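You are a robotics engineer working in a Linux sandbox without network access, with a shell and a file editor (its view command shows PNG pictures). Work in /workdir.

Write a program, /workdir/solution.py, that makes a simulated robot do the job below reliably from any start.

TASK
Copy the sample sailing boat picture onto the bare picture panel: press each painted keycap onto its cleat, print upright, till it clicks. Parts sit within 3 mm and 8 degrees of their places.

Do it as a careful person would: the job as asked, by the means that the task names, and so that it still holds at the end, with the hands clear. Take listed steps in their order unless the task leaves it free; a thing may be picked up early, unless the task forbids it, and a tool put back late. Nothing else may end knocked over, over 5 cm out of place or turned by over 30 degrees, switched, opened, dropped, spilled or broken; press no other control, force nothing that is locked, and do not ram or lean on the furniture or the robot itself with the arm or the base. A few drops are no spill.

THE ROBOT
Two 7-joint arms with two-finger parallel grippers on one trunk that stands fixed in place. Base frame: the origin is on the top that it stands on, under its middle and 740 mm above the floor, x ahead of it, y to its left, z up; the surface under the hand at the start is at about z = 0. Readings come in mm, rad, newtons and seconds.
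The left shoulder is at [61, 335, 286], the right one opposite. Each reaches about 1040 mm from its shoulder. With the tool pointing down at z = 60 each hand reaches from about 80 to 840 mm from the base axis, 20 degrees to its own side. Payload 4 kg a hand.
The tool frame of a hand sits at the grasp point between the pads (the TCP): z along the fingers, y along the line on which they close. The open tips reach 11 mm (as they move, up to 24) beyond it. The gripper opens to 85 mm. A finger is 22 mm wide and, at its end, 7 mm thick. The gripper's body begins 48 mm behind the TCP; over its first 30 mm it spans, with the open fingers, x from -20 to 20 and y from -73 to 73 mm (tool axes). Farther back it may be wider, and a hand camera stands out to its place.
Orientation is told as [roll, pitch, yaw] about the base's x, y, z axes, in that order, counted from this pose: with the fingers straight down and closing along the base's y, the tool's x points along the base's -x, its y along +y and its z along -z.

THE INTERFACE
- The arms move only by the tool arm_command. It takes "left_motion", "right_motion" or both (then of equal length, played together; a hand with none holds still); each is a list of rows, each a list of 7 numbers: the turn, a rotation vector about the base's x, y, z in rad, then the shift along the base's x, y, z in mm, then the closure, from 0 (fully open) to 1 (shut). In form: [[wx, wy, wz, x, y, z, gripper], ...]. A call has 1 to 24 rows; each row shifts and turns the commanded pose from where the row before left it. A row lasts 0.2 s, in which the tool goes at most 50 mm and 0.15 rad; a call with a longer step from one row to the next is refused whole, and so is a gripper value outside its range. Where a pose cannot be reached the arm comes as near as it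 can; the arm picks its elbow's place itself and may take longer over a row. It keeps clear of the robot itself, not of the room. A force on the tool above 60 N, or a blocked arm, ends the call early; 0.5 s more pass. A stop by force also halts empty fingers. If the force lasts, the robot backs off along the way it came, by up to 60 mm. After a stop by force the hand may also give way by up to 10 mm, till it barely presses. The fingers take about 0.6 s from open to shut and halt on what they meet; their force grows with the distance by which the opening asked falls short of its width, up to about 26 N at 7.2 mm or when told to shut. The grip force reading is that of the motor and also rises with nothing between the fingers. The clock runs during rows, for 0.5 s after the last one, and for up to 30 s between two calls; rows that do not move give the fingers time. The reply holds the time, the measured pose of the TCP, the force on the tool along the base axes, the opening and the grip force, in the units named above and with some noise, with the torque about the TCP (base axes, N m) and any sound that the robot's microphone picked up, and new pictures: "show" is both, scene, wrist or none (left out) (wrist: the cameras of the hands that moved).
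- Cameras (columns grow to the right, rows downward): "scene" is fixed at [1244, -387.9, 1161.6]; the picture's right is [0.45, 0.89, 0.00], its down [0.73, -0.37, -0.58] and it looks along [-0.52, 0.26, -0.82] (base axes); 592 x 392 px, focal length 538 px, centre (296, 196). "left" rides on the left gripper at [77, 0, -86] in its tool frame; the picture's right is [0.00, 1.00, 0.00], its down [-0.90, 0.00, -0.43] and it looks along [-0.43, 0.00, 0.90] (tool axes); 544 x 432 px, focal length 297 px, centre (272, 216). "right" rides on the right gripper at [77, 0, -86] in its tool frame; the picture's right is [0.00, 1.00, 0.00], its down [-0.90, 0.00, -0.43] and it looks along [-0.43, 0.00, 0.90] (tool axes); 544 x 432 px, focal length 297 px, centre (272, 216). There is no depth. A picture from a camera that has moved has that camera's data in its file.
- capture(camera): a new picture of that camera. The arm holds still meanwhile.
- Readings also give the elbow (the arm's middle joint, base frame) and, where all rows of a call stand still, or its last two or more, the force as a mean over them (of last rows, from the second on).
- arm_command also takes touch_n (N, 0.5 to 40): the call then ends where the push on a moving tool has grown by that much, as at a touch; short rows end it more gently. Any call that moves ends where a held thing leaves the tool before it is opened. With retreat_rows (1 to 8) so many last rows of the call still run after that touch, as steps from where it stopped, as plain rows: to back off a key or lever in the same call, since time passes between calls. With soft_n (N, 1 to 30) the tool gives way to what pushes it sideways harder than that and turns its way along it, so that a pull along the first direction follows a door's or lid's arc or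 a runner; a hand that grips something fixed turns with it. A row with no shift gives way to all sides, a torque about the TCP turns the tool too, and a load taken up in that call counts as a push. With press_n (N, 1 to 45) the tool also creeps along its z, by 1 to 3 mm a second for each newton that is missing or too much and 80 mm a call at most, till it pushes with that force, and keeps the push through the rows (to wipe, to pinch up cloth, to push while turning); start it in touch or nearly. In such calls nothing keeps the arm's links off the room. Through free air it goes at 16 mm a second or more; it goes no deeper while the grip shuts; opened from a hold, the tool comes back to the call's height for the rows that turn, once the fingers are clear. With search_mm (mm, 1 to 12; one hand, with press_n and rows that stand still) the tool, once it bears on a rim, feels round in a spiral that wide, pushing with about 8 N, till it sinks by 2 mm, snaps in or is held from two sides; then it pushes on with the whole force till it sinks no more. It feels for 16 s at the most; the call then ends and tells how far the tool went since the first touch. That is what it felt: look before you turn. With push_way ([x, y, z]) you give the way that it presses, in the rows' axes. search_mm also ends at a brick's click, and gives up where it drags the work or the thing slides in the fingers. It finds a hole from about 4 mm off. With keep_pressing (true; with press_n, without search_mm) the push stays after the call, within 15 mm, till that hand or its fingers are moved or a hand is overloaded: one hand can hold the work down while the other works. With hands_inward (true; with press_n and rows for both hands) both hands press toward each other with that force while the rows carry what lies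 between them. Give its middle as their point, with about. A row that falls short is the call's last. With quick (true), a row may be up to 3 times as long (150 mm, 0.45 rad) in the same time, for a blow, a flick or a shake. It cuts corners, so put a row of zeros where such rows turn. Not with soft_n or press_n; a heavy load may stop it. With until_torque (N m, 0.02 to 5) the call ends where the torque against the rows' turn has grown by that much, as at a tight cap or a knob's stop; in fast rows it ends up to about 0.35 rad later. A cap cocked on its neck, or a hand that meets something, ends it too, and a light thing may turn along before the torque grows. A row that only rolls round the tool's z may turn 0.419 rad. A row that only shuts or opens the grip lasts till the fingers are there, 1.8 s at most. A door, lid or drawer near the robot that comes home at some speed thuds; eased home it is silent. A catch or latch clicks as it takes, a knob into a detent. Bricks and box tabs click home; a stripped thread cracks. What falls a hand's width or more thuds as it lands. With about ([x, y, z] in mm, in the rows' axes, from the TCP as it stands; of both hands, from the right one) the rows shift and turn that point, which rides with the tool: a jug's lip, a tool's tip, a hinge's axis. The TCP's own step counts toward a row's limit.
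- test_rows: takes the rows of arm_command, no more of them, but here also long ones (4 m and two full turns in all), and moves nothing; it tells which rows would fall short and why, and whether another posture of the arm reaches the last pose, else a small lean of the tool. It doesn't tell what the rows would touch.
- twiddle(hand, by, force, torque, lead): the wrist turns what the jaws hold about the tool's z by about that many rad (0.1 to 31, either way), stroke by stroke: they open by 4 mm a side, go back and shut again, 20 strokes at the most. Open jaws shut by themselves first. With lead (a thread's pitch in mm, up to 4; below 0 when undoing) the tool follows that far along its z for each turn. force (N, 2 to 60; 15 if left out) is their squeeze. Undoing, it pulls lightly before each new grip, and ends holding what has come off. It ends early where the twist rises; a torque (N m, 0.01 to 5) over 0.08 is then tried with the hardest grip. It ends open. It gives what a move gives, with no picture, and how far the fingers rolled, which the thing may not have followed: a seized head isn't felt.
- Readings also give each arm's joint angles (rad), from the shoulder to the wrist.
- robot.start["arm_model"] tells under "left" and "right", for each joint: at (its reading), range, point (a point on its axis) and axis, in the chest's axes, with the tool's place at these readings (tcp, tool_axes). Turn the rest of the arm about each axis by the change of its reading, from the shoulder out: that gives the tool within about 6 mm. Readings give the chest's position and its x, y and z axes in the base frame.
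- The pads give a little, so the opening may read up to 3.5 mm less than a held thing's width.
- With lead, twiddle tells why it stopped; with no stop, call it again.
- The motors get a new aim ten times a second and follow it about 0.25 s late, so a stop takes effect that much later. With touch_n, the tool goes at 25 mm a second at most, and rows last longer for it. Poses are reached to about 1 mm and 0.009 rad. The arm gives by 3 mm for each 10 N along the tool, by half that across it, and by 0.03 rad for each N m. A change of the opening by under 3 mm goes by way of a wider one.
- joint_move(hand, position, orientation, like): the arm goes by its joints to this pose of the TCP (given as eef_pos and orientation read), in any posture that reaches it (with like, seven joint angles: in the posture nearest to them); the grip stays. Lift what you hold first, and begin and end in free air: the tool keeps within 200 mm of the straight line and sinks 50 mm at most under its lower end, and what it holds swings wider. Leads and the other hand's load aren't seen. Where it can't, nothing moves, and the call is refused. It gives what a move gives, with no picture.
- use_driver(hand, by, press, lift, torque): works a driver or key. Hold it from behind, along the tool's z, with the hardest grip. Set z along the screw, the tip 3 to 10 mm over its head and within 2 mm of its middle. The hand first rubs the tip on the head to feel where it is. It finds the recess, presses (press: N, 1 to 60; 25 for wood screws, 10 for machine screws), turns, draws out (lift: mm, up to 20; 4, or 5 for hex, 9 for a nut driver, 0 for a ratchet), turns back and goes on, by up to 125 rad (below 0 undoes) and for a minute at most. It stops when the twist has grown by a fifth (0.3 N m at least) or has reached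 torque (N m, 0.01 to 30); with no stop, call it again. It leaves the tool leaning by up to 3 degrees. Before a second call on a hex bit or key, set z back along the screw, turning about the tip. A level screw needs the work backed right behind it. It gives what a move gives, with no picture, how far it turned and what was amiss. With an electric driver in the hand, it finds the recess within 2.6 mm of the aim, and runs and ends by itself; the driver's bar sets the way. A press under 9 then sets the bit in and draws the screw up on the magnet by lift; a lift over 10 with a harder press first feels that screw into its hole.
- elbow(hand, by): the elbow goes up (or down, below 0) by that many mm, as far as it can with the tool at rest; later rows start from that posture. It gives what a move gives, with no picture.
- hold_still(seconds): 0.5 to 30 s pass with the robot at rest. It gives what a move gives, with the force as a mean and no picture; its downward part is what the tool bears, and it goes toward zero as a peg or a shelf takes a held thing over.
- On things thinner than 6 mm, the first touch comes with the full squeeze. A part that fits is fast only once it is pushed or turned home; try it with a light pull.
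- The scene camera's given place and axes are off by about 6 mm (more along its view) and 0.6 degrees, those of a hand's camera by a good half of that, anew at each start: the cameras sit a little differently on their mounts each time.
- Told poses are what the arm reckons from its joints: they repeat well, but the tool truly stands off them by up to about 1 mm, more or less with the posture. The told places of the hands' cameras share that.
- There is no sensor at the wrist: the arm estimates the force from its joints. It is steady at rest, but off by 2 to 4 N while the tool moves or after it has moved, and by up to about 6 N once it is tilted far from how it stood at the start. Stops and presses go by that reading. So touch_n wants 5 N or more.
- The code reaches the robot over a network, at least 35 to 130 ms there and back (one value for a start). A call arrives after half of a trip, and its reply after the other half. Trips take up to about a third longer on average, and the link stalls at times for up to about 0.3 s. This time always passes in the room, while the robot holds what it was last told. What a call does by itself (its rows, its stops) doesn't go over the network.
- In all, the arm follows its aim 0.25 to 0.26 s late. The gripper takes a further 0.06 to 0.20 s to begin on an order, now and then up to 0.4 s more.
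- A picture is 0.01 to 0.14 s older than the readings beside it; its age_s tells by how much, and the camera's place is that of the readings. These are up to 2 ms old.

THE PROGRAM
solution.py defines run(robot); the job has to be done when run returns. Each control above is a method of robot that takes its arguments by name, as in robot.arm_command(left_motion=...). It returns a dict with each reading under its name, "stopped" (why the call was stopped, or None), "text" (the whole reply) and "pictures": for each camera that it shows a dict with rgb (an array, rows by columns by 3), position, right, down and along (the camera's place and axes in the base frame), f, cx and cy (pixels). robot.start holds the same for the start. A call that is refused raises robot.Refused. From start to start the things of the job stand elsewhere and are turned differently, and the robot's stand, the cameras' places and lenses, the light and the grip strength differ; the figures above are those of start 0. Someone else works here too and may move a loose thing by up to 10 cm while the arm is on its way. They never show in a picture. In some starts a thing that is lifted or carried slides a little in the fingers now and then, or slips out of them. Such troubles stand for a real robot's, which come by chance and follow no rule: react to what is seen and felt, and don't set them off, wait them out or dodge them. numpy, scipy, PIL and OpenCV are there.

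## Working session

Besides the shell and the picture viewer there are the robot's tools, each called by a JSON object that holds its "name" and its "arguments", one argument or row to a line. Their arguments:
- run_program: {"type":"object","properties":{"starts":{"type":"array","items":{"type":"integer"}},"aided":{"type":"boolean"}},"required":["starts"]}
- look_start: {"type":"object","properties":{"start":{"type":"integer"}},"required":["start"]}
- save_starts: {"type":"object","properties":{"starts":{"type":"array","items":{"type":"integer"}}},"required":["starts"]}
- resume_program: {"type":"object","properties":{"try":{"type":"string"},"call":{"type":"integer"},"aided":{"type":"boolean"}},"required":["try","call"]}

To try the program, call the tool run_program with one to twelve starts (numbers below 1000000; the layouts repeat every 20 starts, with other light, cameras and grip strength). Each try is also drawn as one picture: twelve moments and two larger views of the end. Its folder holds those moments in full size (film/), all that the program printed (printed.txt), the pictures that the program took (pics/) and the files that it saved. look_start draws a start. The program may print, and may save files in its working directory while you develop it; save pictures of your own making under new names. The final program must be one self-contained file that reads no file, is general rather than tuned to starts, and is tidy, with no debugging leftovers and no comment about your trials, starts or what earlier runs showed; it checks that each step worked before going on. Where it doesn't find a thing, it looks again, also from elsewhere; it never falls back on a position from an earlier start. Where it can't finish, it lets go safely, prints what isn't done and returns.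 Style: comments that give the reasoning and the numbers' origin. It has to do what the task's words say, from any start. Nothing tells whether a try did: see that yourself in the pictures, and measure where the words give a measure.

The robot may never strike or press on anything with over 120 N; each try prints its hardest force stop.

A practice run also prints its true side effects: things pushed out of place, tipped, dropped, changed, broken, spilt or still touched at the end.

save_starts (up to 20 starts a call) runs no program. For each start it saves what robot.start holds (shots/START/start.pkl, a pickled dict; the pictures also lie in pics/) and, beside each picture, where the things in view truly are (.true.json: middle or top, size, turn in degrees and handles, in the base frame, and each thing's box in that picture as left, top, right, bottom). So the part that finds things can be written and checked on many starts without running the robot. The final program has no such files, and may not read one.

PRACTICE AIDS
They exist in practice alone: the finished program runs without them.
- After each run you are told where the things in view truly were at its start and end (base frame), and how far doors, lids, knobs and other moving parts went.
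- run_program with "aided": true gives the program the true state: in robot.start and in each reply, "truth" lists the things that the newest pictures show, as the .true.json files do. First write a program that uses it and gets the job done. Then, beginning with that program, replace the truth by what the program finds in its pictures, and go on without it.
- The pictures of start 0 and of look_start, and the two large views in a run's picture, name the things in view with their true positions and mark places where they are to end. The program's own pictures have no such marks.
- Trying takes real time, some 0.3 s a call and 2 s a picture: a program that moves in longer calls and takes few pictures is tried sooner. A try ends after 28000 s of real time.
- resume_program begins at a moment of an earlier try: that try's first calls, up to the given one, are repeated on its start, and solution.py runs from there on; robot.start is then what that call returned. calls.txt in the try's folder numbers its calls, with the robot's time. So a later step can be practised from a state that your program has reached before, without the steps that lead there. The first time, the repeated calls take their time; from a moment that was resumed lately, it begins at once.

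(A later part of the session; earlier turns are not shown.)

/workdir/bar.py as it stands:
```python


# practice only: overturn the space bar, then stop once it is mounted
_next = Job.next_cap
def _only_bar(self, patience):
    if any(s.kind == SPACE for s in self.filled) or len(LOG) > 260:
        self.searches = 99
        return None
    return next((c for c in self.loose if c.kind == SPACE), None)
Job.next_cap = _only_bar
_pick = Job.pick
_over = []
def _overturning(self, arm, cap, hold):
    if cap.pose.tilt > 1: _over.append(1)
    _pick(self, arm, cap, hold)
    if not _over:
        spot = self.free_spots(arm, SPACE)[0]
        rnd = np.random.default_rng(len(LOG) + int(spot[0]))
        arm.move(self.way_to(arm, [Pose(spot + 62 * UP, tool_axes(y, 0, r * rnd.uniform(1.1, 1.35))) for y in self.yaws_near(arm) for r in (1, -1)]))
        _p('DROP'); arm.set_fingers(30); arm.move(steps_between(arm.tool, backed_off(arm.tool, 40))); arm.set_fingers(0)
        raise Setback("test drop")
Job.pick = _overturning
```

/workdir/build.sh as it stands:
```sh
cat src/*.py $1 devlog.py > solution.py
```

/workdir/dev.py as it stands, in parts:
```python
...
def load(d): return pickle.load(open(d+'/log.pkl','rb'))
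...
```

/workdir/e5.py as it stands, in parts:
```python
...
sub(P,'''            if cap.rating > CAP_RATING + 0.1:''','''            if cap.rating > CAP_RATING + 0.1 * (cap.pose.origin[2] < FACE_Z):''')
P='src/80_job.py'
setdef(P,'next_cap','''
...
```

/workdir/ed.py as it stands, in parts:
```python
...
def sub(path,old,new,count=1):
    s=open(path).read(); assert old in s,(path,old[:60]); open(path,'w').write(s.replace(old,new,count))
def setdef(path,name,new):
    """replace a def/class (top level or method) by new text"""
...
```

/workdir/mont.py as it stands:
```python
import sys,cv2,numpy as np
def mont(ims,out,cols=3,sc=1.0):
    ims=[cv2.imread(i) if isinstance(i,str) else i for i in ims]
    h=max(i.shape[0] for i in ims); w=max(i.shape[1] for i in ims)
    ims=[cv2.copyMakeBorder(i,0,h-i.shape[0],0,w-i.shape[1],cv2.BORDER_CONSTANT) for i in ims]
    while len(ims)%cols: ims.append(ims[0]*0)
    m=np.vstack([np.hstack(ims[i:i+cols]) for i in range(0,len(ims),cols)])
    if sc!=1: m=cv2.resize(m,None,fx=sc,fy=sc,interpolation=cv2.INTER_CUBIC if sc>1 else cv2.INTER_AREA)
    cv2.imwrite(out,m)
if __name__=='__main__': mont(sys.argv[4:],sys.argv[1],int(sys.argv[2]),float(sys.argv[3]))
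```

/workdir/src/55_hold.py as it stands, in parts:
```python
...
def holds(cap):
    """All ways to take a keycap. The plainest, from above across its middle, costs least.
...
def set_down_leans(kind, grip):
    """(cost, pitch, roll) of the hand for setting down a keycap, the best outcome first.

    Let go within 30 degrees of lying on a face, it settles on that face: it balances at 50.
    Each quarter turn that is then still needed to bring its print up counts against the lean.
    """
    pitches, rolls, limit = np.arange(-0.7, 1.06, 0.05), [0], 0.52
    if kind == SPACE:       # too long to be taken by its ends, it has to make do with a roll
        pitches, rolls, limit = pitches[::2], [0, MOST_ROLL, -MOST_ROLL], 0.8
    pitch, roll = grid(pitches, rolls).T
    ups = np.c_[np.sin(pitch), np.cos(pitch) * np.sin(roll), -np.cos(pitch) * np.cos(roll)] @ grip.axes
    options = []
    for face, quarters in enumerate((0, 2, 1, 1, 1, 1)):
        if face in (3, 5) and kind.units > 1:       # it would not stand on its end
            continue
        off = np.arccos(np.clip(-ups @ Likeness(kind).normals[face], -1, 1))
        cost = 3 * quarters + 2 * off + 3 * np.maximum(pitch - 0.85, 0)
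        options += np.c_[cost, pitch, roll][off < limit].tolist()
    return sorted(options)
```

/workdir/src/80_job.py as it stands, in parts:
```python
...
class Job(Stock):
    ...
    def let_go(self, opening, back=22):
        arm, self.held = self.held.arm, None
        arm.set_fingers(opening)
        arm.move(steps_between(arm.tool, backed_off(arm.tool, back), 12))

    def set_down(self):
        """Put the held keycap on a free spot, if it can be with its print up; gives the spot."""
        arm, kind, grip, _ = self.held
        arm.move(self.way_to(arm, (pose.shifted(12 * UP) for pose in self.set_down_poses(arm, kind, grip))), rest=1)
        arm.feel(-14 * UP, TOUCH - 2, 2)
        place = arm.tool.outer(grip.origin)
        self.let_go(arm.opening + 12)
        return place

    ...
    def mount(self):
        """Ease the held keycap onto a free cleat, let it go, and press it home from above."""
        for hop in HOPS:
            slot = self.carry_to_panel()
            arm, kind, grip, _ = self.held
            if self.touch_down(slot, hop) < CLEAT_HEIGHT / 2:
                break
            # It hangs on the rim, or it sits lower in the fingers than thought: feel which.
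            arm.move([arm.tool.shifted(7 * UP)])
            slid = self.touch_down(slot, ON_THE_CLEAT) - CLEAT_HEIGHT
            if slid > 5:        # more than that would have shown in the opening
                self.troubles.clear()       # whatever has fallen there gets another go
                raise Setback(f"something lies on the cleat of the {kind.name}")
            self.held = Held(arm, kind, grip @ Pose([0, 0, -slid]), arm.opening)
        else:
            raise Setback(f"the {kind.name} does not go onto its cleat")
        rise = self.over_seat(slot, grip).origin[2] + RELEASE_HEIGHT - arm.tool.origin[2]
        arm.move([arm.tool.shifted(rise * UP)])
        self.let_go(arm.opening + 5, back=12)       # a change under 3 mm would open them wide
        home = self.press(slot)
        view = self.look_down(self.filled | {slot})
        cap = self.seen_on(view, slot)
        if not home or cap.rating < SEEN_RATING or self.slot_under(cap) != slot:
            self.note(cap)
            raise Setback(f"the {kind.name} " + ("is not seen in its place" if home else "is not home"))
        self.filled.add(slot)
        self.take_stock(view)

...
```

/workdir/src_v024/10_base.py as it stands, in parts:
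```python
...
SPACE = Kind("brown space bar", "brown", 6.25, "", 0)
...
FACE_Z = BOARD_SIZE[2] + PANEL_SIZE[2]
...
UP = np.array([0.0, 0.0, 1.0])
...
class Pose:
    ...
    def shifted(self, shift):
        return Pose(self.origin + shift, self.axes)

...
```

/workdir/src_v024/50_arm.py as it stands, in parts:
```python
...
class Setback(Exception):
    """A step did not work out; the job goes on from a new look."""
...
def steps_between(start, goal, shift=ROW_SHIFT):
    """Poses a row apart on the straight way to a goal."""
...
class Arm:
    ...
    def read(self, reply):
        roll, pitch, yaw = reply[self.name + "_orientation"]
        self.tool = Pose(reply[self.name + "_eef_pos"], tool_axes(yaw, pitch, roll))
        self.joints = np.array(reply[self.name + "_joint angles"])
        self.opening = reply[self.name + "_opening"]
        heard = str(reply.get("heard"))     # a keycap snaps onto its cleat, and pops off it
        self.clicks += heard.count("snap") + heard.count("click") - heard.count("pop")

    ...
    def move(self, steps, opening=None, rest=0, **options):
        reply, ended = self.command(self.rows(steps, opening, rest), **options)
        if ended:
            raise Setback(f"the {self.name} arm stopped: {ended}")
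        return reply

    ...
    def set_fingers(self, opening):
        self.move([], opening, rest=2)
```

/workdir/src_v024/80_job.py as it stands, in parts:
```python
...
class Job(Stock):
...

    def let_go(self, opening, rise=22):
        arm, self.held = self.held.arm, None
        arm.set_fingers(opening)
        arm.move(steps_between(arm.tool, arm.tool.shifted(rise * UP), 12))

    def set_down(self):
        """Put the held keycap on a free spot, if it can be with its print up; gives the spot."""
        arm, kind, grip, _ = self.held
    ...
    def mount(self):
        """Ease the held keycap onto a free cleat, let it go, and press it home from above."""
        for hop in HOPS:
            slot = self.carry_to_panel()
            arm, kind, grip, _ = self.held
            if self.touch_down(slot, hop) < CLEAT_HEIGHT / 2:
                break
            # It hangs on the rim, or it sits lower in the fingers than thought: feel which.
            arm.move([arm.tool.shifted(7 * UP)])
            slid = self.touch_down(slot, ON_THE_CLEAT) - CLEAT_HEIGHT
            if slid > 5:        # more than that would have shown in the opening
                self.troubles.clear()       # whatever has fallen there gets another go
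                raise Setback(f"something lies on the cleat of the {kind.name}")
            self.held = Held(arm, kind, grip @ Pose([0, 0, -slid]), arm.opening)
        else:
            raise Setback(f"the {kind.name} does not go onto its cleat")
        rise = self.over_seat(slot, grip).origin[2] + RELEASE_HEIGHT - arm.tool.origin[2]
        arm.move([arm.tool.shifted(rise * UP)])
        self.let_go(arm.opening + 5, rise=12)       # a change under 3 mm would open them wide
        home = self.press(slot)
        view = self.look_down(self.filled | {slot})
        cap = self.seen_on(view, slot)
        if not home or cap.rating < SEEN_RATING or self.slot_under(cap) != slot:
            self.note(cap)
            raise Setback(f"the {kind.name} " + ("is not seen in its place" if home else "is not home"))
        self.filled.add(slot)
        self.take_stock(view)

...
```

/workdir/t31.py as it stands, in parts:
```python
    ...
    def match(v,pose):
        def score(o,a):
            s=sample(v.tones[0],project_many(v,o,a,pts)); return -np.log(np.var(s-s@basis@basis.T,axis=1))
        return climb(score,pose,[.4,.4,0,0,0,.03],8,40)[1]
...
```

{"name": "run_program", "arguments": {
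  "starts": [38,45,51,36],
  "aided": true
}}

```text
start 38: the program ran to its end; ended at 898 s after 288 calls; force stops 0; side effects: none; picture: runs/024_start38/film.png
truly, at the start (base frame, mm): bare picture panel middle [520.0, 70.0, 23.0], turned 0.0 degrees; wide painted keycap middle [728.0, -260.0, 7.0], turned 51.0 degrees; wide painted keycap middle [245.0, 172.0, 16.0], turned -176.0 degrees; wide painted keycap middle [576.0, -104.0, 16.0], turned -162.0 degrees; long painted keycap middle [623.0, -201.0, 7.0], turned -107.0 degrees; long painted keycap middle [858.0, -21.0, 16.0], turned 88.0 degrees; painted space bar middle [308.0, 110.0, 16.0], turned 6.0 degrees; square painted keycap middle [776.0, -27.0, 16.0], turned -161.0 degrees; square painted keycap middle [713.0, -185.0, 7.0], turned 170.0 degrees; wide painted keycap middle [190.0, -65.0, 16.0], turned -38.0 degrees; wide painted keycap middle [746.0, 93.0, 16.0], turned 56.0 degrees; wide painted keycap middle [345.0, 168.0, 16.0], turned -35.0 degrees; square painted keycap middle [475.0, -150.0, 7.0], turned 134.0 degrees; wide painted keycap middle [171.0, 2.0, 16.0], turned -170.0 degrees; square painted keycap middle [208.0, 107.0, 16.0], turned 162.0 degrees; wide painted keycap middle [260.0, -107.0, 16.0], turned 21.0 degrees
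truly, at the end (base frame, mm): bare picture panel middle [520.0, 70.0, 23.0], turned 0.0 degrees; wide painted keycap middle [728.0, -260.0, 7.0], turned 51.0 degrees; wide painted keycap middle [245.0, 172.0, 16.0], turned -176.0 degrees; wide painted keycap middle [576.0, -104.0, 16.0], turned -162.0 degrees; long painted keycap middle [623.0, -201.0, 7.0], turned -107.0 degrees; long painted keycap middle [858.0, -21.0, 16.0], turned 88.0 degrees; painted space bar middle [338.0, -294.0, 8.0], turned 128.0 degrees; square painted keycap middle [776.0, -27.0, 16.0], turned -161.0 degrees; square painted keycap middle [713.0, -185.0, 7.0], turned 170.0 degrees; wide painted keycap middle [190.0, -65.0, 16.0], turned -38.0 degrees; wide painted keycap middle [746.0, 93.0, 16.0], turned 56.0 degrees; wide painted keycap middle [345.0, 168.0, 16.0], turned -34.0 degrees; square painted keycap middle [475.0, -150.0, 7.0], turned 134.0 degrees; wide painted keycap middle [171.0, 2.0, 16.0], turned -170.0 degrees; square painted keycap middle [208.0, 107.0, 16.0], turned 162.0 degrees; wide painted keycap middle [260.0, -107.0, 16.0], turned 21.0 degrees
Setback: test drop.
Not done: blue Back, blue Back, blue Back, brown Shift, brown Shift, brown X, brown space bar, brown X, red R, red Caps, white Enter, white Enter, red Caps, white Enter, white W, red R, white Enter, white W, green Tab
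real 1132 s, in calls 1002 s

start 45: the program ran to its end; ended at 987 s after 305 calls; force stops 0; side effects: none; picture: runs/024_start45/film.png
truly, at the start (base frame, mm): bare picture panel middle [520.0, 70.0, 23.0], turned 0.0 degrees; wide painted keycap middle [800.0, 19.0, 16.0], turned -33.0 degrees; wide painted keycap middle [207.0, -194.0, 7.0], turned 135.0 degrees; wide painted keycap middle [768.0, -269.0, 7.0], turned 42.0 degrees; long painted keycap middle [464.0, -180.0, 7.0], turned -172.0 degrees; long painted keycap middle [683.0, -188.0, 7.0], turned -132.0 degrees; painted space bar middle [256.0, 148.0, 16.0], turned 138.0 degrees; square painted keycap middle [367.0, 16.0, 16.0], turned 92.0 degrees; square painted keycap middle [726.0, 30.0, 16.0], turned -127.0 degrees; wide painted keycap middle [425.0, -132.0, 7.0], turned 173.0 degrees; wide painted keycap middle [736.0, 123.0, 16.0], turned -168.0 degrees; wide painted keycap middle [280.0, 5.0, 16.0], turned 135.0 degrees; square painted keycap middle [804.0, 93.0, 16.0], turned 108.0 degrees; wide painted keycap middle [167.0, 38.0, 16.0], turned -47.0 degrees; square painted keycap middle [329.0, -1.0, 16.0], turned -26.0 degrees; wide painted keycap middle [589.0, -149.0, 7.0], turned -121.0 degrees
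truly, at the end (base frame, mm): bare picture panel middle [520.0, 70.0, 23.0], turned 0.0 degrees; wide painted keycap middle [800.0, 19.0, 16.0], turned -33.0 degrees; wide painted keycap middle [198.0, -195.0, 7.0], turned 123.0 degrees; wide painted keycap middle [768.0, -269.0, 7.0], turned 42.0 degrees; long painted keycap middle [464.0, -180.0, 7.0], turned -172.0 degrees; long painted keycap middle [683.0, -188.0, 7.0], turned -132.0 degrees; painted space bar middle [324.0, -205.0, 7.0], turned 180.0 degrees; square painted keycap middle [367.0, 16.0, 16.0], turned 92.0 degrees; square painted keycap middle [726.0, 30.0, 16.0], turned -127.0 degrees; wide painted keycap middle [425.0, -132.0, 7.0], turned 173.0 degrees; wide painted keycap middle [736.0, 123.0, 16.0], turned -168.0 degrees; wide painted keycap middle [280.0, 5.0, 16.0], turned 135.0 degrees; square painted keycap middle [804.0, 93.0, 16.0], turned 108.0 degrees; wide painted keycap middle [167.0, 38.0, 16.0], turned -47.0 degrees; square painted keycap middle [329.0, -1.0, 16.0], turned -26.0 degrees; wide painted keycap middle [166.0, -96.0, 16.0], turned 112.0 degrees
Setback: test drop.
Setback: test drop.
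Setback: the fingers missed the brown space bar.
Setback: the fingers missed the brown space bar.
Setback: the fingers missed the brown space bar.
Setback: the brown space bar is not where it was seen.
Setback: the brown space bar does not go onto its cleat.
Not done: blue Back, blue Back, blue Back, brown Shift, brown Shift, brown X, brown space bar, brown X, red R, red Caps, white Enter, white Enter, red Caps, white Enter, white W, red R, white Enter, white W, green Tab
real 1247 s, in calls 1089 s

start 51: the program ran to its end; ended at 836 s after 299 calls; force stops 0; side effects: none; picture: runs/024_start51/film.png
truly, at the start (base frame, mm): bare picture panel middle [519.0, 19.0, 23.0], turned -3.0 degrees; wide painted keycap middle [680.0, -197.0, 7.0], turned -126.0 degrees; wide painted keycap middle [307.0, -120.0, 12.0], turned 98.0 degrees; wide painted keycap middle [774.0, 101.0, 16.0], turned -44.0 degrees; long painted keycap middle [581.0, -177.0, 7.0], turned 113.0 degrees; long painted keycap middle [823.0, -161.0, 7.0], turned -136.0 degrees; painted space bar middle [348.0, -229.0, 7.0], turned -29.0 degrees; square painted keycap middle [680.0, 52.0, 16.0], turned -9.0 degrees; square painted keycap middle [626.0, -236.0, 7.0], turned 170.0 degrees; wide painted keycap middle [201.0, 29.0, 16.0], turned 100.0 degrees; wide painted keycap middle [703.0, 161.0, 16.0], turned -102.0 degrees; wide painted keycap middle [280.0, 178.0, 16.0], turned -97.0 degrees; square painted keycap middle [768.0, 157.0, 16.0], turned 158.0 degrees; wide painted keycap middle [352.0, 163.0, 16.0], turned -82.0 degrees; square painted keycap middle [362.0, 89.0, 16.0], turned 145.0 degrees; wide painted keycap middle [273.0, 10.0, 16.0], turned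 168.0 degrees
truly, at the end (base frame, mm): bare picture panel middle [519.0, 19.0, 23.0], turned -3.0 degrees; wide painted keycap middle [680.0, -197.0, 7.0], turned -126.0 degrees; wide painted keycap middle [307.0, -120.0, 12.0], turned 98.0 degrees; wide painted keycap middle [774.0, 101.0, 16.0], turned -43.0 degrees; long painted keycap middle [581.0, -177.0, 7.0], turned 113.0 degrees; long painted keycap middle [823.0, -161.0, 7.0], turned -136.0 degrees; painted space bar middle [404.0, -278.0, 7.0], turned -11.0 degrees; square painted keycap middle [680.0, 52.0, 16.0], turned -9.0 degrees; square painted keycap middle [626.0, -236.0, 7.0], turned 170.0 degrees; wide painted keycap middle [201.0, 29.0, 16.0], turned 100.0 degrees; wide painted keycap middle [703.0, 161.0, 16.0], turned -102.0 degrees; wide painted keycap middle [280.0, 178.0, 16.0], turned -97.0 degrees; square painted keycap middle [768.0, 157.0, 16.0], turned 158.0 degrees; wide painted keycap middle [352.0, 163.0, 16.0], turned -82.0 degrees; square painted keycap middle [362.0, 89.0, 16.0], turned 145.0 degrees; wide painted keycap middle [273.0, 10.0, 16.0], turned 168.0 degrees
Setback: test drop.
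Setback: test drop.
Setback: test drop.
Setback: the brown space bar does not go onto its cleat.
Not done: blue Back, blue Back, blue Back, brown Shift, brown Shift, brown X, brown space bar, brown X, red R, red Caps, white Enter, white Enter, red Caps, white Enter, white W, red R, white Enter, white W, green Tab
real 1077 s, in calls 946 s

start 36: the program ran to its end; ended at 813 s after 273 calls; force stops 0; side effects: none; picture: runs/024_start36/film.png
truly, at the start (base frame, mm): bare picture panel middle [520.0, 70.0, 23.0], turned 0.0 degrees; wide painted keycap middle [598.0, -152.0, 7.0], turned -89.0 degrees; wide painted keycap middle [278.0, -181.0, 7.0], turned -174.0 degrees; wide painted keycap middle [817.0, 77.0, 16.0], turned 47.0 degrees; long painted keycap middle [599.0, -230.0, 7.0], turned 66.0 degrees; long painted keycap middle [679.0, -211.0, 7.0], turned 146.0 degrees; painted space bar middle [191.0, 66.0, 16.0], turned 109.0 degrees; square painted keycap middle [680.0, 190.0, 16.0], turned -33.0 degrees; square painted keycap middle [742.0, 102.0, 16.0], turned -161.0 degrees; wide painted keycap middle [367.0, 105.0, 16.0], turned 56.0 degrees; wide painted keycap middle [684.0, -39.0, 16.0], turned -10.0 degrees; wide painted keycap middle [371.0, -131.0, 8.0], turned -14.0 degrees; square painted keycap middle [732.0, 65.0, 16.0], turned 67.0 degrees; wide painted keycap middle [194.0, -34.0, 16.0], turned 143.0 degrees; square painted keycap middle [313.0, 187.0, 16.0], turned -141.0 degrees; wide painted keycap middle [225.0, -135.0, 7.0], turned -155.0 degrees
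truly, at the end (base frame, mm): bare picture panel middle [520.0, 70.0, 23.0], turned 0.0 degrees; wide painted keycap middle [598.0, -152.0, 7.0], turned -89.0 degrees; wide painted keycap middle [278.0, -181.0, 7.0], turned -174.0 degrees; wide painted keycap middle [817.0, 77.0, 16.0], turned 47.0 degrees; long painted keycap middle [599.0, -230.0, 7.0], turned 66.0 degrees; long painted keycap middle [679.0, -211.0, 7.0], turned 146.0 degrees; painted space bar middle [391.0, -290.0, 7.0], turned -27.0 degrees; square painted keycap middle [680.0, 190.0, 16.0], turned -33.0 degrees; square painted keycap middle [742.0, 102.0, 16.0], turned -161.0 degrees; wide painted keycap middle [367.0, 105.0, 16.0], turned 56.0 degrees; wide painted keycap middle [684.0, -39.0, 16.0], turned -10.0 degrees; wide painted keycap middle [371.0, -131.0, 8.0], turned -14.0 degrees; square painted keycap middle [732.0, 65.0, 16.0], turned 67.0 degrees; wide painted keycap middle [194.0, -34.0, 16.0], turned 143.0 degrees; square painted keycap middle [313.0, 187.0, 16.0], turned -141.0 degrees; wide painted keycap middle [225.0, -135.0, 7.0], turned -155.0 degrees
Setback: test drop.
Setback: test drop.
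Setback: test drop.
Setback: test drop.
Not done: blue Back, blue Back, blue Back, brown Shift, brown Shift, brown X, brown space bar, brown X, red R, red Caps, white Enter, white Enter, red Caps, white Enter, white W, red R, white Enter, white W, green Tab
real 1012 s, in calls 884 s
```

```bash
cd /workdir && cat > t41.py <<'EOF'
exec(open('dev.py').read())
import re
for d in sorted(glob.glob(sys.argv[1])):
    L=load(d); out=[]
    for line in open(d+'/trace.txt'):
        m=re.match(r'\s*[\d.]+ #(\d+) study \((.*?) \[(.*?)\] yaw (\S+) tilt (\S+) r ([\d.]+)',line)
        T=lambda n:next((t['tilt'] for t in L[n][3]['truth'] if 'space' in t['name']),-1)
        if m: out.append('| #%s est %s true %d'%(m[1],m[5],T(int(m[1]))))
        m=re.match(r'\s*[\d.]+ #(\d+) set_down',line)
        if m: out.append(str([T(int(m[1])-k) for k in (3,2,1,0)]))
    print(d[5:],' '.join(out[:22]))
EOF
python t41.py 'runs/024*'
```

```text
024_start36 | #26 est 0 true 0 [8, 8, 0, 0] | #58 est 0 true 0 [8, 8, 0, 0] | #81 est 0 true 0 [8, 8, 0, 0] | #99 est 0 true 0 | #112 est 100 true 100 [52, 52, 100, 100] | #132 est 100 true 100 [40, 40, 180, 180] | #144 est 180 true 180 [131, 131, 180, 180] | #158 est 180 true 180 [131, 130, 180, 180] | #170 est 180 true 180 [131, 131, 180, 180] | #187 est 180 true 180 [129, 129, 180, 180] | #204 est 180 true 180 [130, 130, 180, 180] | #223 est 180 true 180
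024_start38 | #29 est 0 true 0 | #48 est 180 true 180 [129, 129, 180, 180] | #65 est 180 true 180 [132, 132, 180, 180] | #83 est 180 true 180 [132, 131, 180, 180] | #101 est 180 true 180 [130, 130, 180, 180] | #132 est 180 true 180 [129, 129, 180, 180] | #149 est 180 true 180 [132, 132, 180, 180] | #181 est 180 true 180 [130, 130, 180, 180] | #196 est 180 true 180 [131, 131, 180, 180] | #228 est 180 true 180 [131, 130, 180, 180] | #247 est 180 true 180 [130, 130, 100, 100]
024_start45 | #35 est 0 true 0 [8, 7, 0, 0] | #60 est 0 true 0 | #79 est 180 true 180 [130, 130, 180, 180] | #98 est 180 true 180 [130, 130, 180, 180] | #112 est 180 true 180 [130, 130, 180, 180] | #139 est 180 true 180 [130, 129, -1, -1] | #155 est 180 true -1 [130, 130, 180, 180] | #173 est 100 true 180 | #183 est 180 true 180 | #196 est 100 true 180 | #205 est 180 true 180 [131, 131, -1, -1] | #222 est 180 true -1 [131, 131, 180, 180] | #248 est 0 true 180 [179, 179, 180, 180]
024_start51 | #33 est 0 true 0 [7, 7, 0, 0] | #55 est 0 true 0 | #67 est 0 true 0 | #80 est 180 true 180 [130, 130, 180, 180] | #98 est 180 true 180 [130, 130, 180, 180] | #113 est 180 true 180 [129, 129, 180, 180] | #137 est 0 true 180 [179, 179, 180, 180] | #192 est 180 true 180 [129, 129, 180, 180] | #209 est 180 true 180 [129, 129, 180, 180] | #221 est 180 true 180 [130, 130, 180, 180] | #239 est 180 true 180 [130, 130, 180, 180] | #256 est 180 true 180 [129, 129, 180, 180]
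```

```bash
cd /workdir && python - <<'EOF'
exec(open('ed.py').read())
f='src/80_job.py'
setdef(f,'let_go','''    def let_go(self, opening, rise=22):
        arm, self.held = self.held.arm, None
        arm.set_fingers(opening)
        if abs(arm.tool.axes[2, 1]) > 0.5:
            # A rolled hand leaves sideways: that tips the keycap on, where rising would tip it back.
            arm.move(steps_between(arm.tool, arm.tool.shifted(-30 * arm.tool.axes[:, 2] * [1, 1, 0]), 3))
        arm.move(steps_between(arm.tool, arm.tool.shifted(rise * UP), 12))''')
sub(f,'back=12)       #','rise=12)       #')
sub(f,'''        self.let_go(arm.opening + 12)
''','''        self.let_go(arm.opening + (5 if kind == SPACE else 12))     # the others may need room to tip
''')
EOF
sed -i 's/len(LOG) > 260/len(LOG) > 170/' bar.py; sh build.sh bar.py; grep -n "let_go" src/80_job.py
```

```text
182:            self.let_go(hold.opening)
185:    def let_go(self, opening, rise=22):
199:        self.let_go(arm.opening + (5 if kind == SPACE else 12))     # the others may need room to tip
250:        self.let_go(arm.opening + 5, rise=12)       # a change under 3 mm would open them wide
392:                self.let_go(self.held.arm.opening + 5)
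```

{"name": "run_program", "arguments": {
  "starts": [38,45,36],
  "aided": true
}}

```text
start 38: the program ran to its end; ended at 548 s after 181 calls; force stops 0; side effects: none; picture: runs/025_start38/film.png
truly, at the start (base frame, mm): bare picture panel middle [520.0, 70.0, 23.0], turned 0.0 degrees; wide painted keycap middle [728.0, -260.0, 7.0], turned 51.0 degrees; wide painted keycap middle [245.0, 172.0, 16.0], turned -176.0 degrees; wide painted keycap middle [576.0, -104.0, 16.0], turned -162.0 degrees; long painted keycap middle [623.0, -201.0, 7.0], turned -107.0 degrees; long painted keycap middle [858.0, -21.0, 16.0], turned 88.0 degrees; painted space bar middle [308.0, 110.0, 16.0], turned 6.0 degrees; square painted keycap middle [776.0, -27.0, 16.0], turned -161.0 degrees; square painted keycap middle [713.0, -185.0, 7.0], turned 170.0 degrees; wide painted keycap middle [190.0, -65.0, 16.0], turned -38.0 degrees; wide painted keycap middle [746.0, 93.0, 16.0], turned 56.0 degrees; wide painted keycap middle [345.0, 168.0, 16.0], turned -35.0 degrees; square painted keycap middle [475.0, -150.0, 7.0], turned 134.0 degrees; wide painted keycap middle [171.0, 2.0, 16.0], turned -170.0 degrees; square painted keycap middle [208.0, 107.0, 16.0], turned 162.0 degrees; wide painted keycap middle [260.0, -107.0, 16.0], turned 21.0 degrees
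truly, at the end (base frame, mm): bare picture panel middle [520.0, 70.0, 23.0], turned 0.0 degrees; wide painted keycap middle [728.0, -260.0, 7.0], turned 51.0 degrees; wide painted keycap middle [245.0, 172.0, 16.0], turned -176.0 degrees; wide painted keycap middle [576.0, -104.0, 16.0], turned -162.0 degrees; long painted keycap middle [623.0, -201.0, 7.0], turned -107.0 degrees; long painted keycap middle [858.0, -21.0, 16.0], turned 88.0 degrees; painted space bar middle [349.0, -280.0, 7.0], turned -57.0 degrees; square painted keycap middle [776.0, -27.0, 16.0], turned -161.0 degrees; square painted keycap middle [713.0, -185.0, 7.0], turned 170.0 degrees; wide painted keycap middle [190.0, -65.0, 16.0], turned -38.0 degrees; wide painted keycap middle [746.0, 93.0, 16.0], turned 56.0 degrees; wide painted keycap middle [345.0, 168.0, 16.0], turned -35.0 degrees; square painted keycap middle [475.0, -150.0, 7.0], turned 134.0 degrees; wide painted keycap middle [171.0, 2.0, 16.0], turned -171.0 degrees; square painted keycap middle [208.0, 107.0, 16.0], turned 162.0 degrees; wide painted keycap middle [260.0, -107.0, 16.0], turned 21.0 degrees
Setback: test drop.
Setback: test drop.
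Setback: test drop.
Setback: test drop.
Setback: the left arm stopped: stopped in row 7 (left hand): the held thing left the tool; the commanded pose is now the measured one.
Not done: blue Back, blue Back, blue Back, brown Shift, brown Shift, brown X, brown space bar, brown X, red R, red Caps, white Enter, white Enter, red Caps, white Enter, white W, red R, white Enter, white W, green Tab
real 765 s, in calls 669 s

start 45: the program ran to its end; ended at 548 s after 187 calls; force stops 0; side effects: none; picture: runs/025_start45/film.png
truly, at the start (base frame, mm): bare picture panel middle [520.0, 70.0, 23.0], turned 0.0 degrees; wide painted keycap middle [800.0, 19.0, 16.0], turned -33.0 degrees; wide painted keycap middle [207.0, -194.0, 7.0], turned 135.0 degrees; wide painted keycap middle [768.0, -269.0, 7.0], turned 42.0 degrees; long painted keycap middle [464.0, -180.0, 7.0], turned -172.0 degrees; long painted keycap middle [683.0, -188.0, 7.0], turned -132.0 degrees; painted space bar middle [256.0, 148.0, 16.0], turned 138.0 degrees; square painted keycap middle [367.0, 16.0, 16.0], turned 92.0 degrees; square painted keycap middle [726.0, 30.0, 16.0], turned -127.0 degrees; wide painted keycap middle [425.0, -132.0, 7.0], turned 173.0 degrees; wide painted keycap middle [736.0, 123.0, 16.0], turned -168.0 degrees; wide painted keycap middle [280.0, 5.0, 16.0], turned 135.0 degrees; square painted keycap middle [804.0, 93.0, 16.0], turned 108.0 degrees; wide painted keycap middle [167.0, 38.0, 16.0], turned -47.0 degrees; square painted keycap middle [329.0, -1.0, 16.0], turned -26.0 degrees; wide painted keycap middle [589.0, -149.0, 7.0], turned -121.0 degrees
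truly, at the end (base frame, mm): bare picture panel middle [520.0, 70.0, 23.0], turned 0.0 degrees; wide painted keycap middle [800.0, 19.0, 16.0], turned -33.0 degrees; wide painted keycap middle [207.0, -194.0, 7.0], turned 135.0 degrees; wide painted keycap middle [768.0, -269.0, 7.0], turned 42.0 degrees; long painted keycap middle [464.0, -180.0, 7.0], turned -172.0 degrees; long painted keycap middle [683.0, -188.0, 7.0], turned -132.0 degrees; painted space bar middle [323.0, -211.0, 7.0], turned -25.0 degrees; square painted keycap middle [367.0, 16.0, 16.0], turned 92.0 degrees; square painted keycap middle [726.0, 30.0, 16.0], turned -127.0 degrees; wide painted keycap middle [425.0, -132.0, 7.0], turned 173.0 degrees; wide painted keycap middle [736.0, 123.0, 16.0], turned -168.0 degrees; wide painted keycap middle [280.0, 5.0, 16.0], turned 135.0 degrees; square painted keycap middle [804.0, 93.0, 16.0], turned 108.0 degrees; wide painted keycap middle [167.0, 38.0, 16.0], turned -47.0 degrees; square painted keycap middle [329.0, -1.0, 16.0], turned -26.0 degrees; wide painted keycap middle [166.0, -96.0, 16.0], turned 112.0 degrees
Setback: test drop.
Setback: test drop.
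Setback: the brown space bar does not go onto its cleat.
Not done: blue Back, blue Back, blue Back, brown Shift, brown Shift, brown X, brown space bar, brown X, red R, red Caps, white Enter, white Enter, red Caps, white Enter, white W, red R, white Enter, white W, green Tab
real 746 s, in calls 656 s

start 36: the program ran to its end; ended at 574 s after 188 calls; force stops 0; side effects: none; picture: runs/025_start36/film.png
truly, at the start (base frame, mm): bare picture panel middle [520.0, 70.0, 23.0], turned 0.0 degrees; wide painted keycap middle [598.0, -152.0, 7.0], turned -89.0 degrees; wide painted keycap middle [278.0, -181.0, 7.0], turned -174.0 degrees; wide painted keycap middle [817.0, 77.0, 16.0], turned 47.0 degrees; long painted keycap middle [599.0, -230.0, 7.0], turned 66.0 degrees; long painted keycap middle [679.0, -211.0, 7.0], turned 146.0 degrees; painted space bar middle [191.0, 66.0, 16.0], turned 109.0 degrees; square painted keycap middle [680.0, 190.0, 16.0], turned -33.0 degrees; square painted keycap middle [742.0, 102.0, 16.0], turned -161.0 degrees; wide painted keycap middle [367.0, 105.0, 16.0], turned 56.0 degrees; wide painted keycap middle [684.0, -39.0, 16.0], turned -10.0 degrees; wide painted keycap middle [371.0, -131.0, 8.0], turned -14.0 degrees; square painted keycap middle [732.0, 65.0, 16.0], turned 67.0 degrees; wide painted keycap middle [194.0, -34.0, 16.0], turned 143.0 degrees; square painted keycap middle [313.0, 187.0, 16.0], turned -141.0 degrees; wide painted keycap middle [225.0, -135.0, 7.0], turned -155.0 degrees
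truly, at the end (base frame, mm): bare picture panel middle [520.0, 70.0, 23.0], turned 0.0 degrees; wide painted keycap middle [598.0, -152.0, 7.0], turned -89.0 degrees; wide painted keycap middle [278.0, -181.0, 7.0], turned -174.0 degrees; wide painted keycap middle [817.0, 77.0, 16.0], turned 47.0 degrees; long painted keycap middle [599.0, -230.0, 7.0], turned 66.0 degrees; long painted keycap middle [679.0, -211.0, 7.0], turned 146.0 degrees; painted space bar middle [396.0, -286.0, 8.0], turned -28.0 degrees; square painted keycap middle [680.0, 190.0, 16.0], turned -33.0 degrees; square painted keycap middle [742.0, 102.0, 16.0], turned -161.0 degrees; wide painted keycap middle [367.0, 105.0, 16.0], turned 56.0 degrees; wide painted keycap middle [684.0, -39.0, 16.0], turned -10.0 degrees; wide painted keycap middle [371.0, -131.0, 8.0], turned -14.0 degrees; square painted keycap middle [732.0, 65.0, 16.0], turned 67.0 degrees; wide painted keycap middle [194.0, -34.0, 16.0], turned 143.0 degrees; square painted keycap middle [313.0, 187.0, 16.0], turned -141.0 degrees; wide painted keycap middle [225.0, -135.0, 7.0], turned -155.0 degrees
Setback: test drop.
Setback: test drop.
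Setback: test drop.
Not done: blue Back, blue Back, blue Back, brown Shift, brown Shift, brown X, brown space bar, brown X, red R, red Caps, white Enter, white Enter, red Caps, white Enter, white W, red R, white Enter, white W, green Tab
real 782 s, in calls 681 s
```

```bash
cd /workdir && python t41.py 'runs/025*'; grep "feel 6N" runs/025*/trace.txt | cut -c1-150 | tail -12
```

```text
025_start36 | #26 est 0 true 0 [8, 8, 0, 0] | #47 est 0 true 0 [8, 8, 0, 0] | #68 est 0 true 0 | #83 est 100 true 100 [42, 100, 100, 100] | #102 est 100 true 100 [42, 100, 100, 100] | #118 est 100 true 100 [51, 100, 100, 100] | #139 est 100 true 100 [45, 100, 100, 100] | #170 est 100 true 100 [42, 100, 100, 100]
025_start38 | #29 est 0 true 0 | #48 est 0 true 0 [7, 7, 0, 0] | #79 est 0 true 0 [7, 7, 0, 0] | #99 est 0 true 0 | #116 est 100 true 100 [45, 180, 180, 180] | #133 est 180 true 180 [131, 180, 180, 180] | #152 est 180 true 180 | #164 est 180 true 180 [131, 180, 180, 180]
025_start45 | #30 est 0 true 0 [8, 8, 0, 0] | #52 est 0 true 0 | #66 est 180 true 180 [131, 180, 180, 180] | #79 est 0 true 180 [179, 179, -1, -1] | #135 est 180 true -1 [131, 180, 180, 180] | #154 est 180 true 180 [130, 180, 180, 180] | #169 est 180 true 180 [130, 180, 180, 180]
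runs/025_start36/trace.txt: 560.1 #176 feel 6N 0.6 left [ 408.2 -260.3   36.4] F [ 0.  -0.4  1. ] open 13.2
runs/025_start38/trace.txt: 257.0 #72 feel 6N 1.4 left [ 349.6 -280.3   27.7] F [ 1.  -1.4  1.5] open 16.4
runs/025_start38/trace.txt: 310.4 #93 feel 6N -0.2 left [ 351.  -280.7   27.3] F [ 0.3 -1.1 -0.5] open 16.8
runs/025_start38/trace.txt: 393.2 #125 feel 6N 2.1 left [ 356.5 -260.5   36. ] F [0.1 0.5 1.3] open 12.8
runs/025_start38/trace.txt: 450.5 #142 feel 6N 1.4 left [ 292.2 -269.4   37.4] F [1.  1.  0.9] open 18.0
runs/025_start38/trace.txt: 534.1 #172 feel 6N 1.2 left [ 367.6 -271.1   36.3] F [-0.5  1.4  2.6] open 18.0
runs/025_start45/trace.txt: 149.8 #42 feel 6N 1.3 left [ 324.8 -204.9   27.6] F [-1.7 -0.1  3.1] open 16.9
runs/025_start45/trace.txt: 241.7 #72 feel 6N 1.4 left [ 344.6 -201.9   37.1] F [0.2 3.  3.9] open 17.9
runs/025_start45/trace.txt: 342.5 #126 feel 6N 1.8 left [ 323.8 -204.8   27.1] F [-1.2 -0.6  1. ] open 17.7
runs/025_start45/trace.txt: 403.7 #144 feel 6N 0.5 left [ 335.3 -188.1   36.7] F [0.7 1.4 1.6] open 17.9
runs/025_start45/trace.txt: 465.3 #161 feel 6N 0.8 left [ 344.5 -200.9   37.3] F [1.  1.9 3.8] open 17.9
runs/025_start45/trace.txt: 515.7 #177 feel 6N 1.1 left [ 335.9 -188.5   33.6] F [1.  2.  1.2] open 17.9
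```

```bash
cd /workdir && cp src_v024/*.py src/ && rm -rf runs/024_* runs/025_* && python - <<'EOF'
exec(open('ed.py').read())
sub('src/55_hold.py','it settles on that face: it balances at 50.','it mostly settles on that face.')
sub('src/80_job.py','''        options = []
        for hold in holds(cap):''','''        if cap.kind == SPACE and cap.pose.tilt > 1.5 and cap.pose.origin[2] < FACE_Z:
            raise Setback("the space bar is too long to be taken by its ends and turned over")
        options = []
        for hold in holds(cap):''')
EOF
sh build.sh; cat src/30_panel.py; cat src/*.py | awk 'length>108 {print length": "$0}' | wc -l;  cat src/*.py | awk 'length>100' | wc -l
```

```text
# ---------------------------------------------------------------------------------------------
# Finding the panel, the sample and the board
# ---------------------------------------------------------------------------------------------

SAMPLE_SLOPE = np.radians(60)   # the sample is a like panel that leans back on an easel
SAMPLE_Z = 155.0                # height of the middle of its face
MAST = rectangle(2.0, 72.0, 0) + [0, 38.0, 0]       # painted on the face


def box_corners(half):
    return np.array(list(itertools.product((-1, 1), repeat=3))) * half


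def frame_bars():
    """The four bars of the panel's rim as (middle, half size) in the panel's frame."""
    x, y = PANEL_SIZE[:2] / 2
    w, h = FRAME_WIDTH / 2, FRAME_HEIGHT / 2
    return ([(np.array([s * (x - w), 0, h]), np.array([w, y, h])) for s in (-1, 1)]
            + [(np.array([0, s * (y - w), h]), np.array([x, w, h])) for s in (-1, 1)])


def pattern_score(views, points, pattern):
    """Rates poses of a thing by how well the yellowness at its points follows a pattern."""
    def score(origins, axes):
        total = weight = 0
        for view in views:
            pixels = project_many(view, origins, axes, points)
            seen = view.shows(pixels)
            total += seen.mean(1) * correlation(sample(view.yellowness, pixels), pattern, seen, 5.0)
            weight += seen.mean(1)
        return total / np.maximum(weight, 0.3)      # a glimpse of a corner proves little

    return score


def panel_score(views, filled):
    """Rates poses of a panel, with keycaps on the filled slots, by where it should be orange."""
    random = np.random.default_rng(0)
    points = np.c_[random.uniform(-1, 1, (2500, 2)) * (PANEL_SIZE[:2] / 2 + 2), np.zeros(2500)]
    pattern = np.ones(len(points), np.float32)
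    patches = [(middle, half, FRAME_HEIGHT) for middle, half in frame_bars()]
    patches.append((MAST.mean(0), np.ptp(MAST, axis=0) / 2, 0))
    for slot in SLOTS:
        inset, height = (0, CAP_HEIGHT / 2) if slot in filled else (CLEAT_INSET, CLEAT_HEIGHT / 2)
        patches.append((seat(slot).origin, cap_half(slot.kind) - inset, height))
    for middle, half, height in patches:
        covered = np.all(np.abs(points - middle)[:, :2] < half[:2], axis=1)
        points[covered, 2], pattern[covered] = height, 0
    pattern[np.any(np.abs(points[:, :2]) > PANEL_SIZE[:2] / 2, axis=1)] = 0
    return pattern_score(views, points, pattern)


def orange_patches(view):
    """Outlines of the large orange patches of a picture, in pixels."""
    hue, saturation, value = cv2.split(cv2.cvtColor(view.rgb, cv2.COLOR_RGB2HSV))
    orange = ((hue > 10) & (hue < 28) & (saturation > 130) & (value > 70)).astype(np.uint8)
    orange = cv2.morphologyEx(orange, cv2.MORPH_OPEN, np.ones((3, 3), np.uint8))
    outlines, _ = cv2.findContours(orange, cv2.RETR_EXTERNAL, cv2.CHAIN_APPROX_SIMPLE)
    largest = sorted(outlines, key=cv2.contourArea, reverse=True)[:3]
    return [outline[:, 0] for outline in largest if cv2.contourArea(outline) > 600]


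def spot_panel(views, filled):
    """Rough pose of the panel with no guess to start from, and its rating."""
    guesses = []
    for view in views:
        for outline in orange_patches(view):
            flat = view.on_plane(outline, FACE_Z)[:, :2].astype(np.float32)
            (x, y), size, degrees = cv2.minAreaRect(flat)
            if max(size) < 1.15 * PANEL_SIZE[1]:        # the sample, laid flat so, is far longer
                # A part may be hidden, so the patch's middle need not be the panel's.
                shifts = range(-45, 46, 15)
                guesses += [level(x + dx, y + dy, FACE_Z, np.radians(degrees + 90 * quarter))
                            for dx in shifts for dy in shifts for quarter in range(2)]
    if not guesses:
        return None, 0.0
    score = panel_score(views, filled)
    best = guesses[np.argmax(rate(score, guesses))]
    # The outline is the same after half a turn; only the cleats tell the two apart.
    return max((climb(score, best @ level(0, 0, 0, yaw), [8, 8, 0, 0, 0, 0.05], 9, 60)
                for yaw in (0, np.pi)), key=lambda result: result[1])


def spot_sample(view, side):
    """Pose of the sample, which stands along the wall and faces the table, and its rating."""
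    facing = about_z(np.pi * (side < 0)) @ about_x(SAMPLE_SLOPE)
    guesses = [Pose([x, side * y, SAMPLE_Z], facing)
               for x in range(340, 720, 12) for y in range(240, 410, 12)]
    score = panel_score([view], SLOTS)
    return climb(score, guesses[np.argmax(rate(score, guesses))], [8, 8, 0, 0, 0, 0.05], 9, 60)


def panel_solids(filled):
    return ([seat(slot).outer(cap_corners(slot.kind)) if slot in filled else cleat_corners(slot)
             for slot in SLOTS] + [MAST])


def spot_board(views, panel, side):
    """Pose of the board's top, from its border: it is less yellow than the table around it."""
    half = BOARD_SIZE[:2] / 2
    flat = np.random.default_rng(0).uniform(-1, 1, (5000, 2)) * (half + 30)
    beyond = np.max(np.abs(flat) - half, axis=1)
    # The panel and the sample may hide the middle of the long sides.
    used = (beyond > -30) & (np.abs(flat[:, 0]) > 220)
    points = np.c_[flat, -BOARD_SIZE[2] * (beyond > 0)][used]
    pattern = (beyond[used] > 0).astype(np.float32)
    score = pattern_score(views, points, pattern)
    guesses = [level(panel.origin[0] + dx, panel.origin[1] + dy, BOARD_SIZE[2], np.pi * (side < 0))
               for dx in range(-140, 141, 20) for dy in range(-100, 101, 20)]
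    board, rating = climb(score, guesses[np.argmax(rate(score, guesses))], [8, 8, 0, 0, 0, 0.03], 8, 50)
    solid = np.vstack([rectangle(*half, 0), rectangle(*half, -BOARD_SIZE[2])])
    return fit_outlines(views, board, [solid], (5, 3, 2))[0], rating


18
89
```

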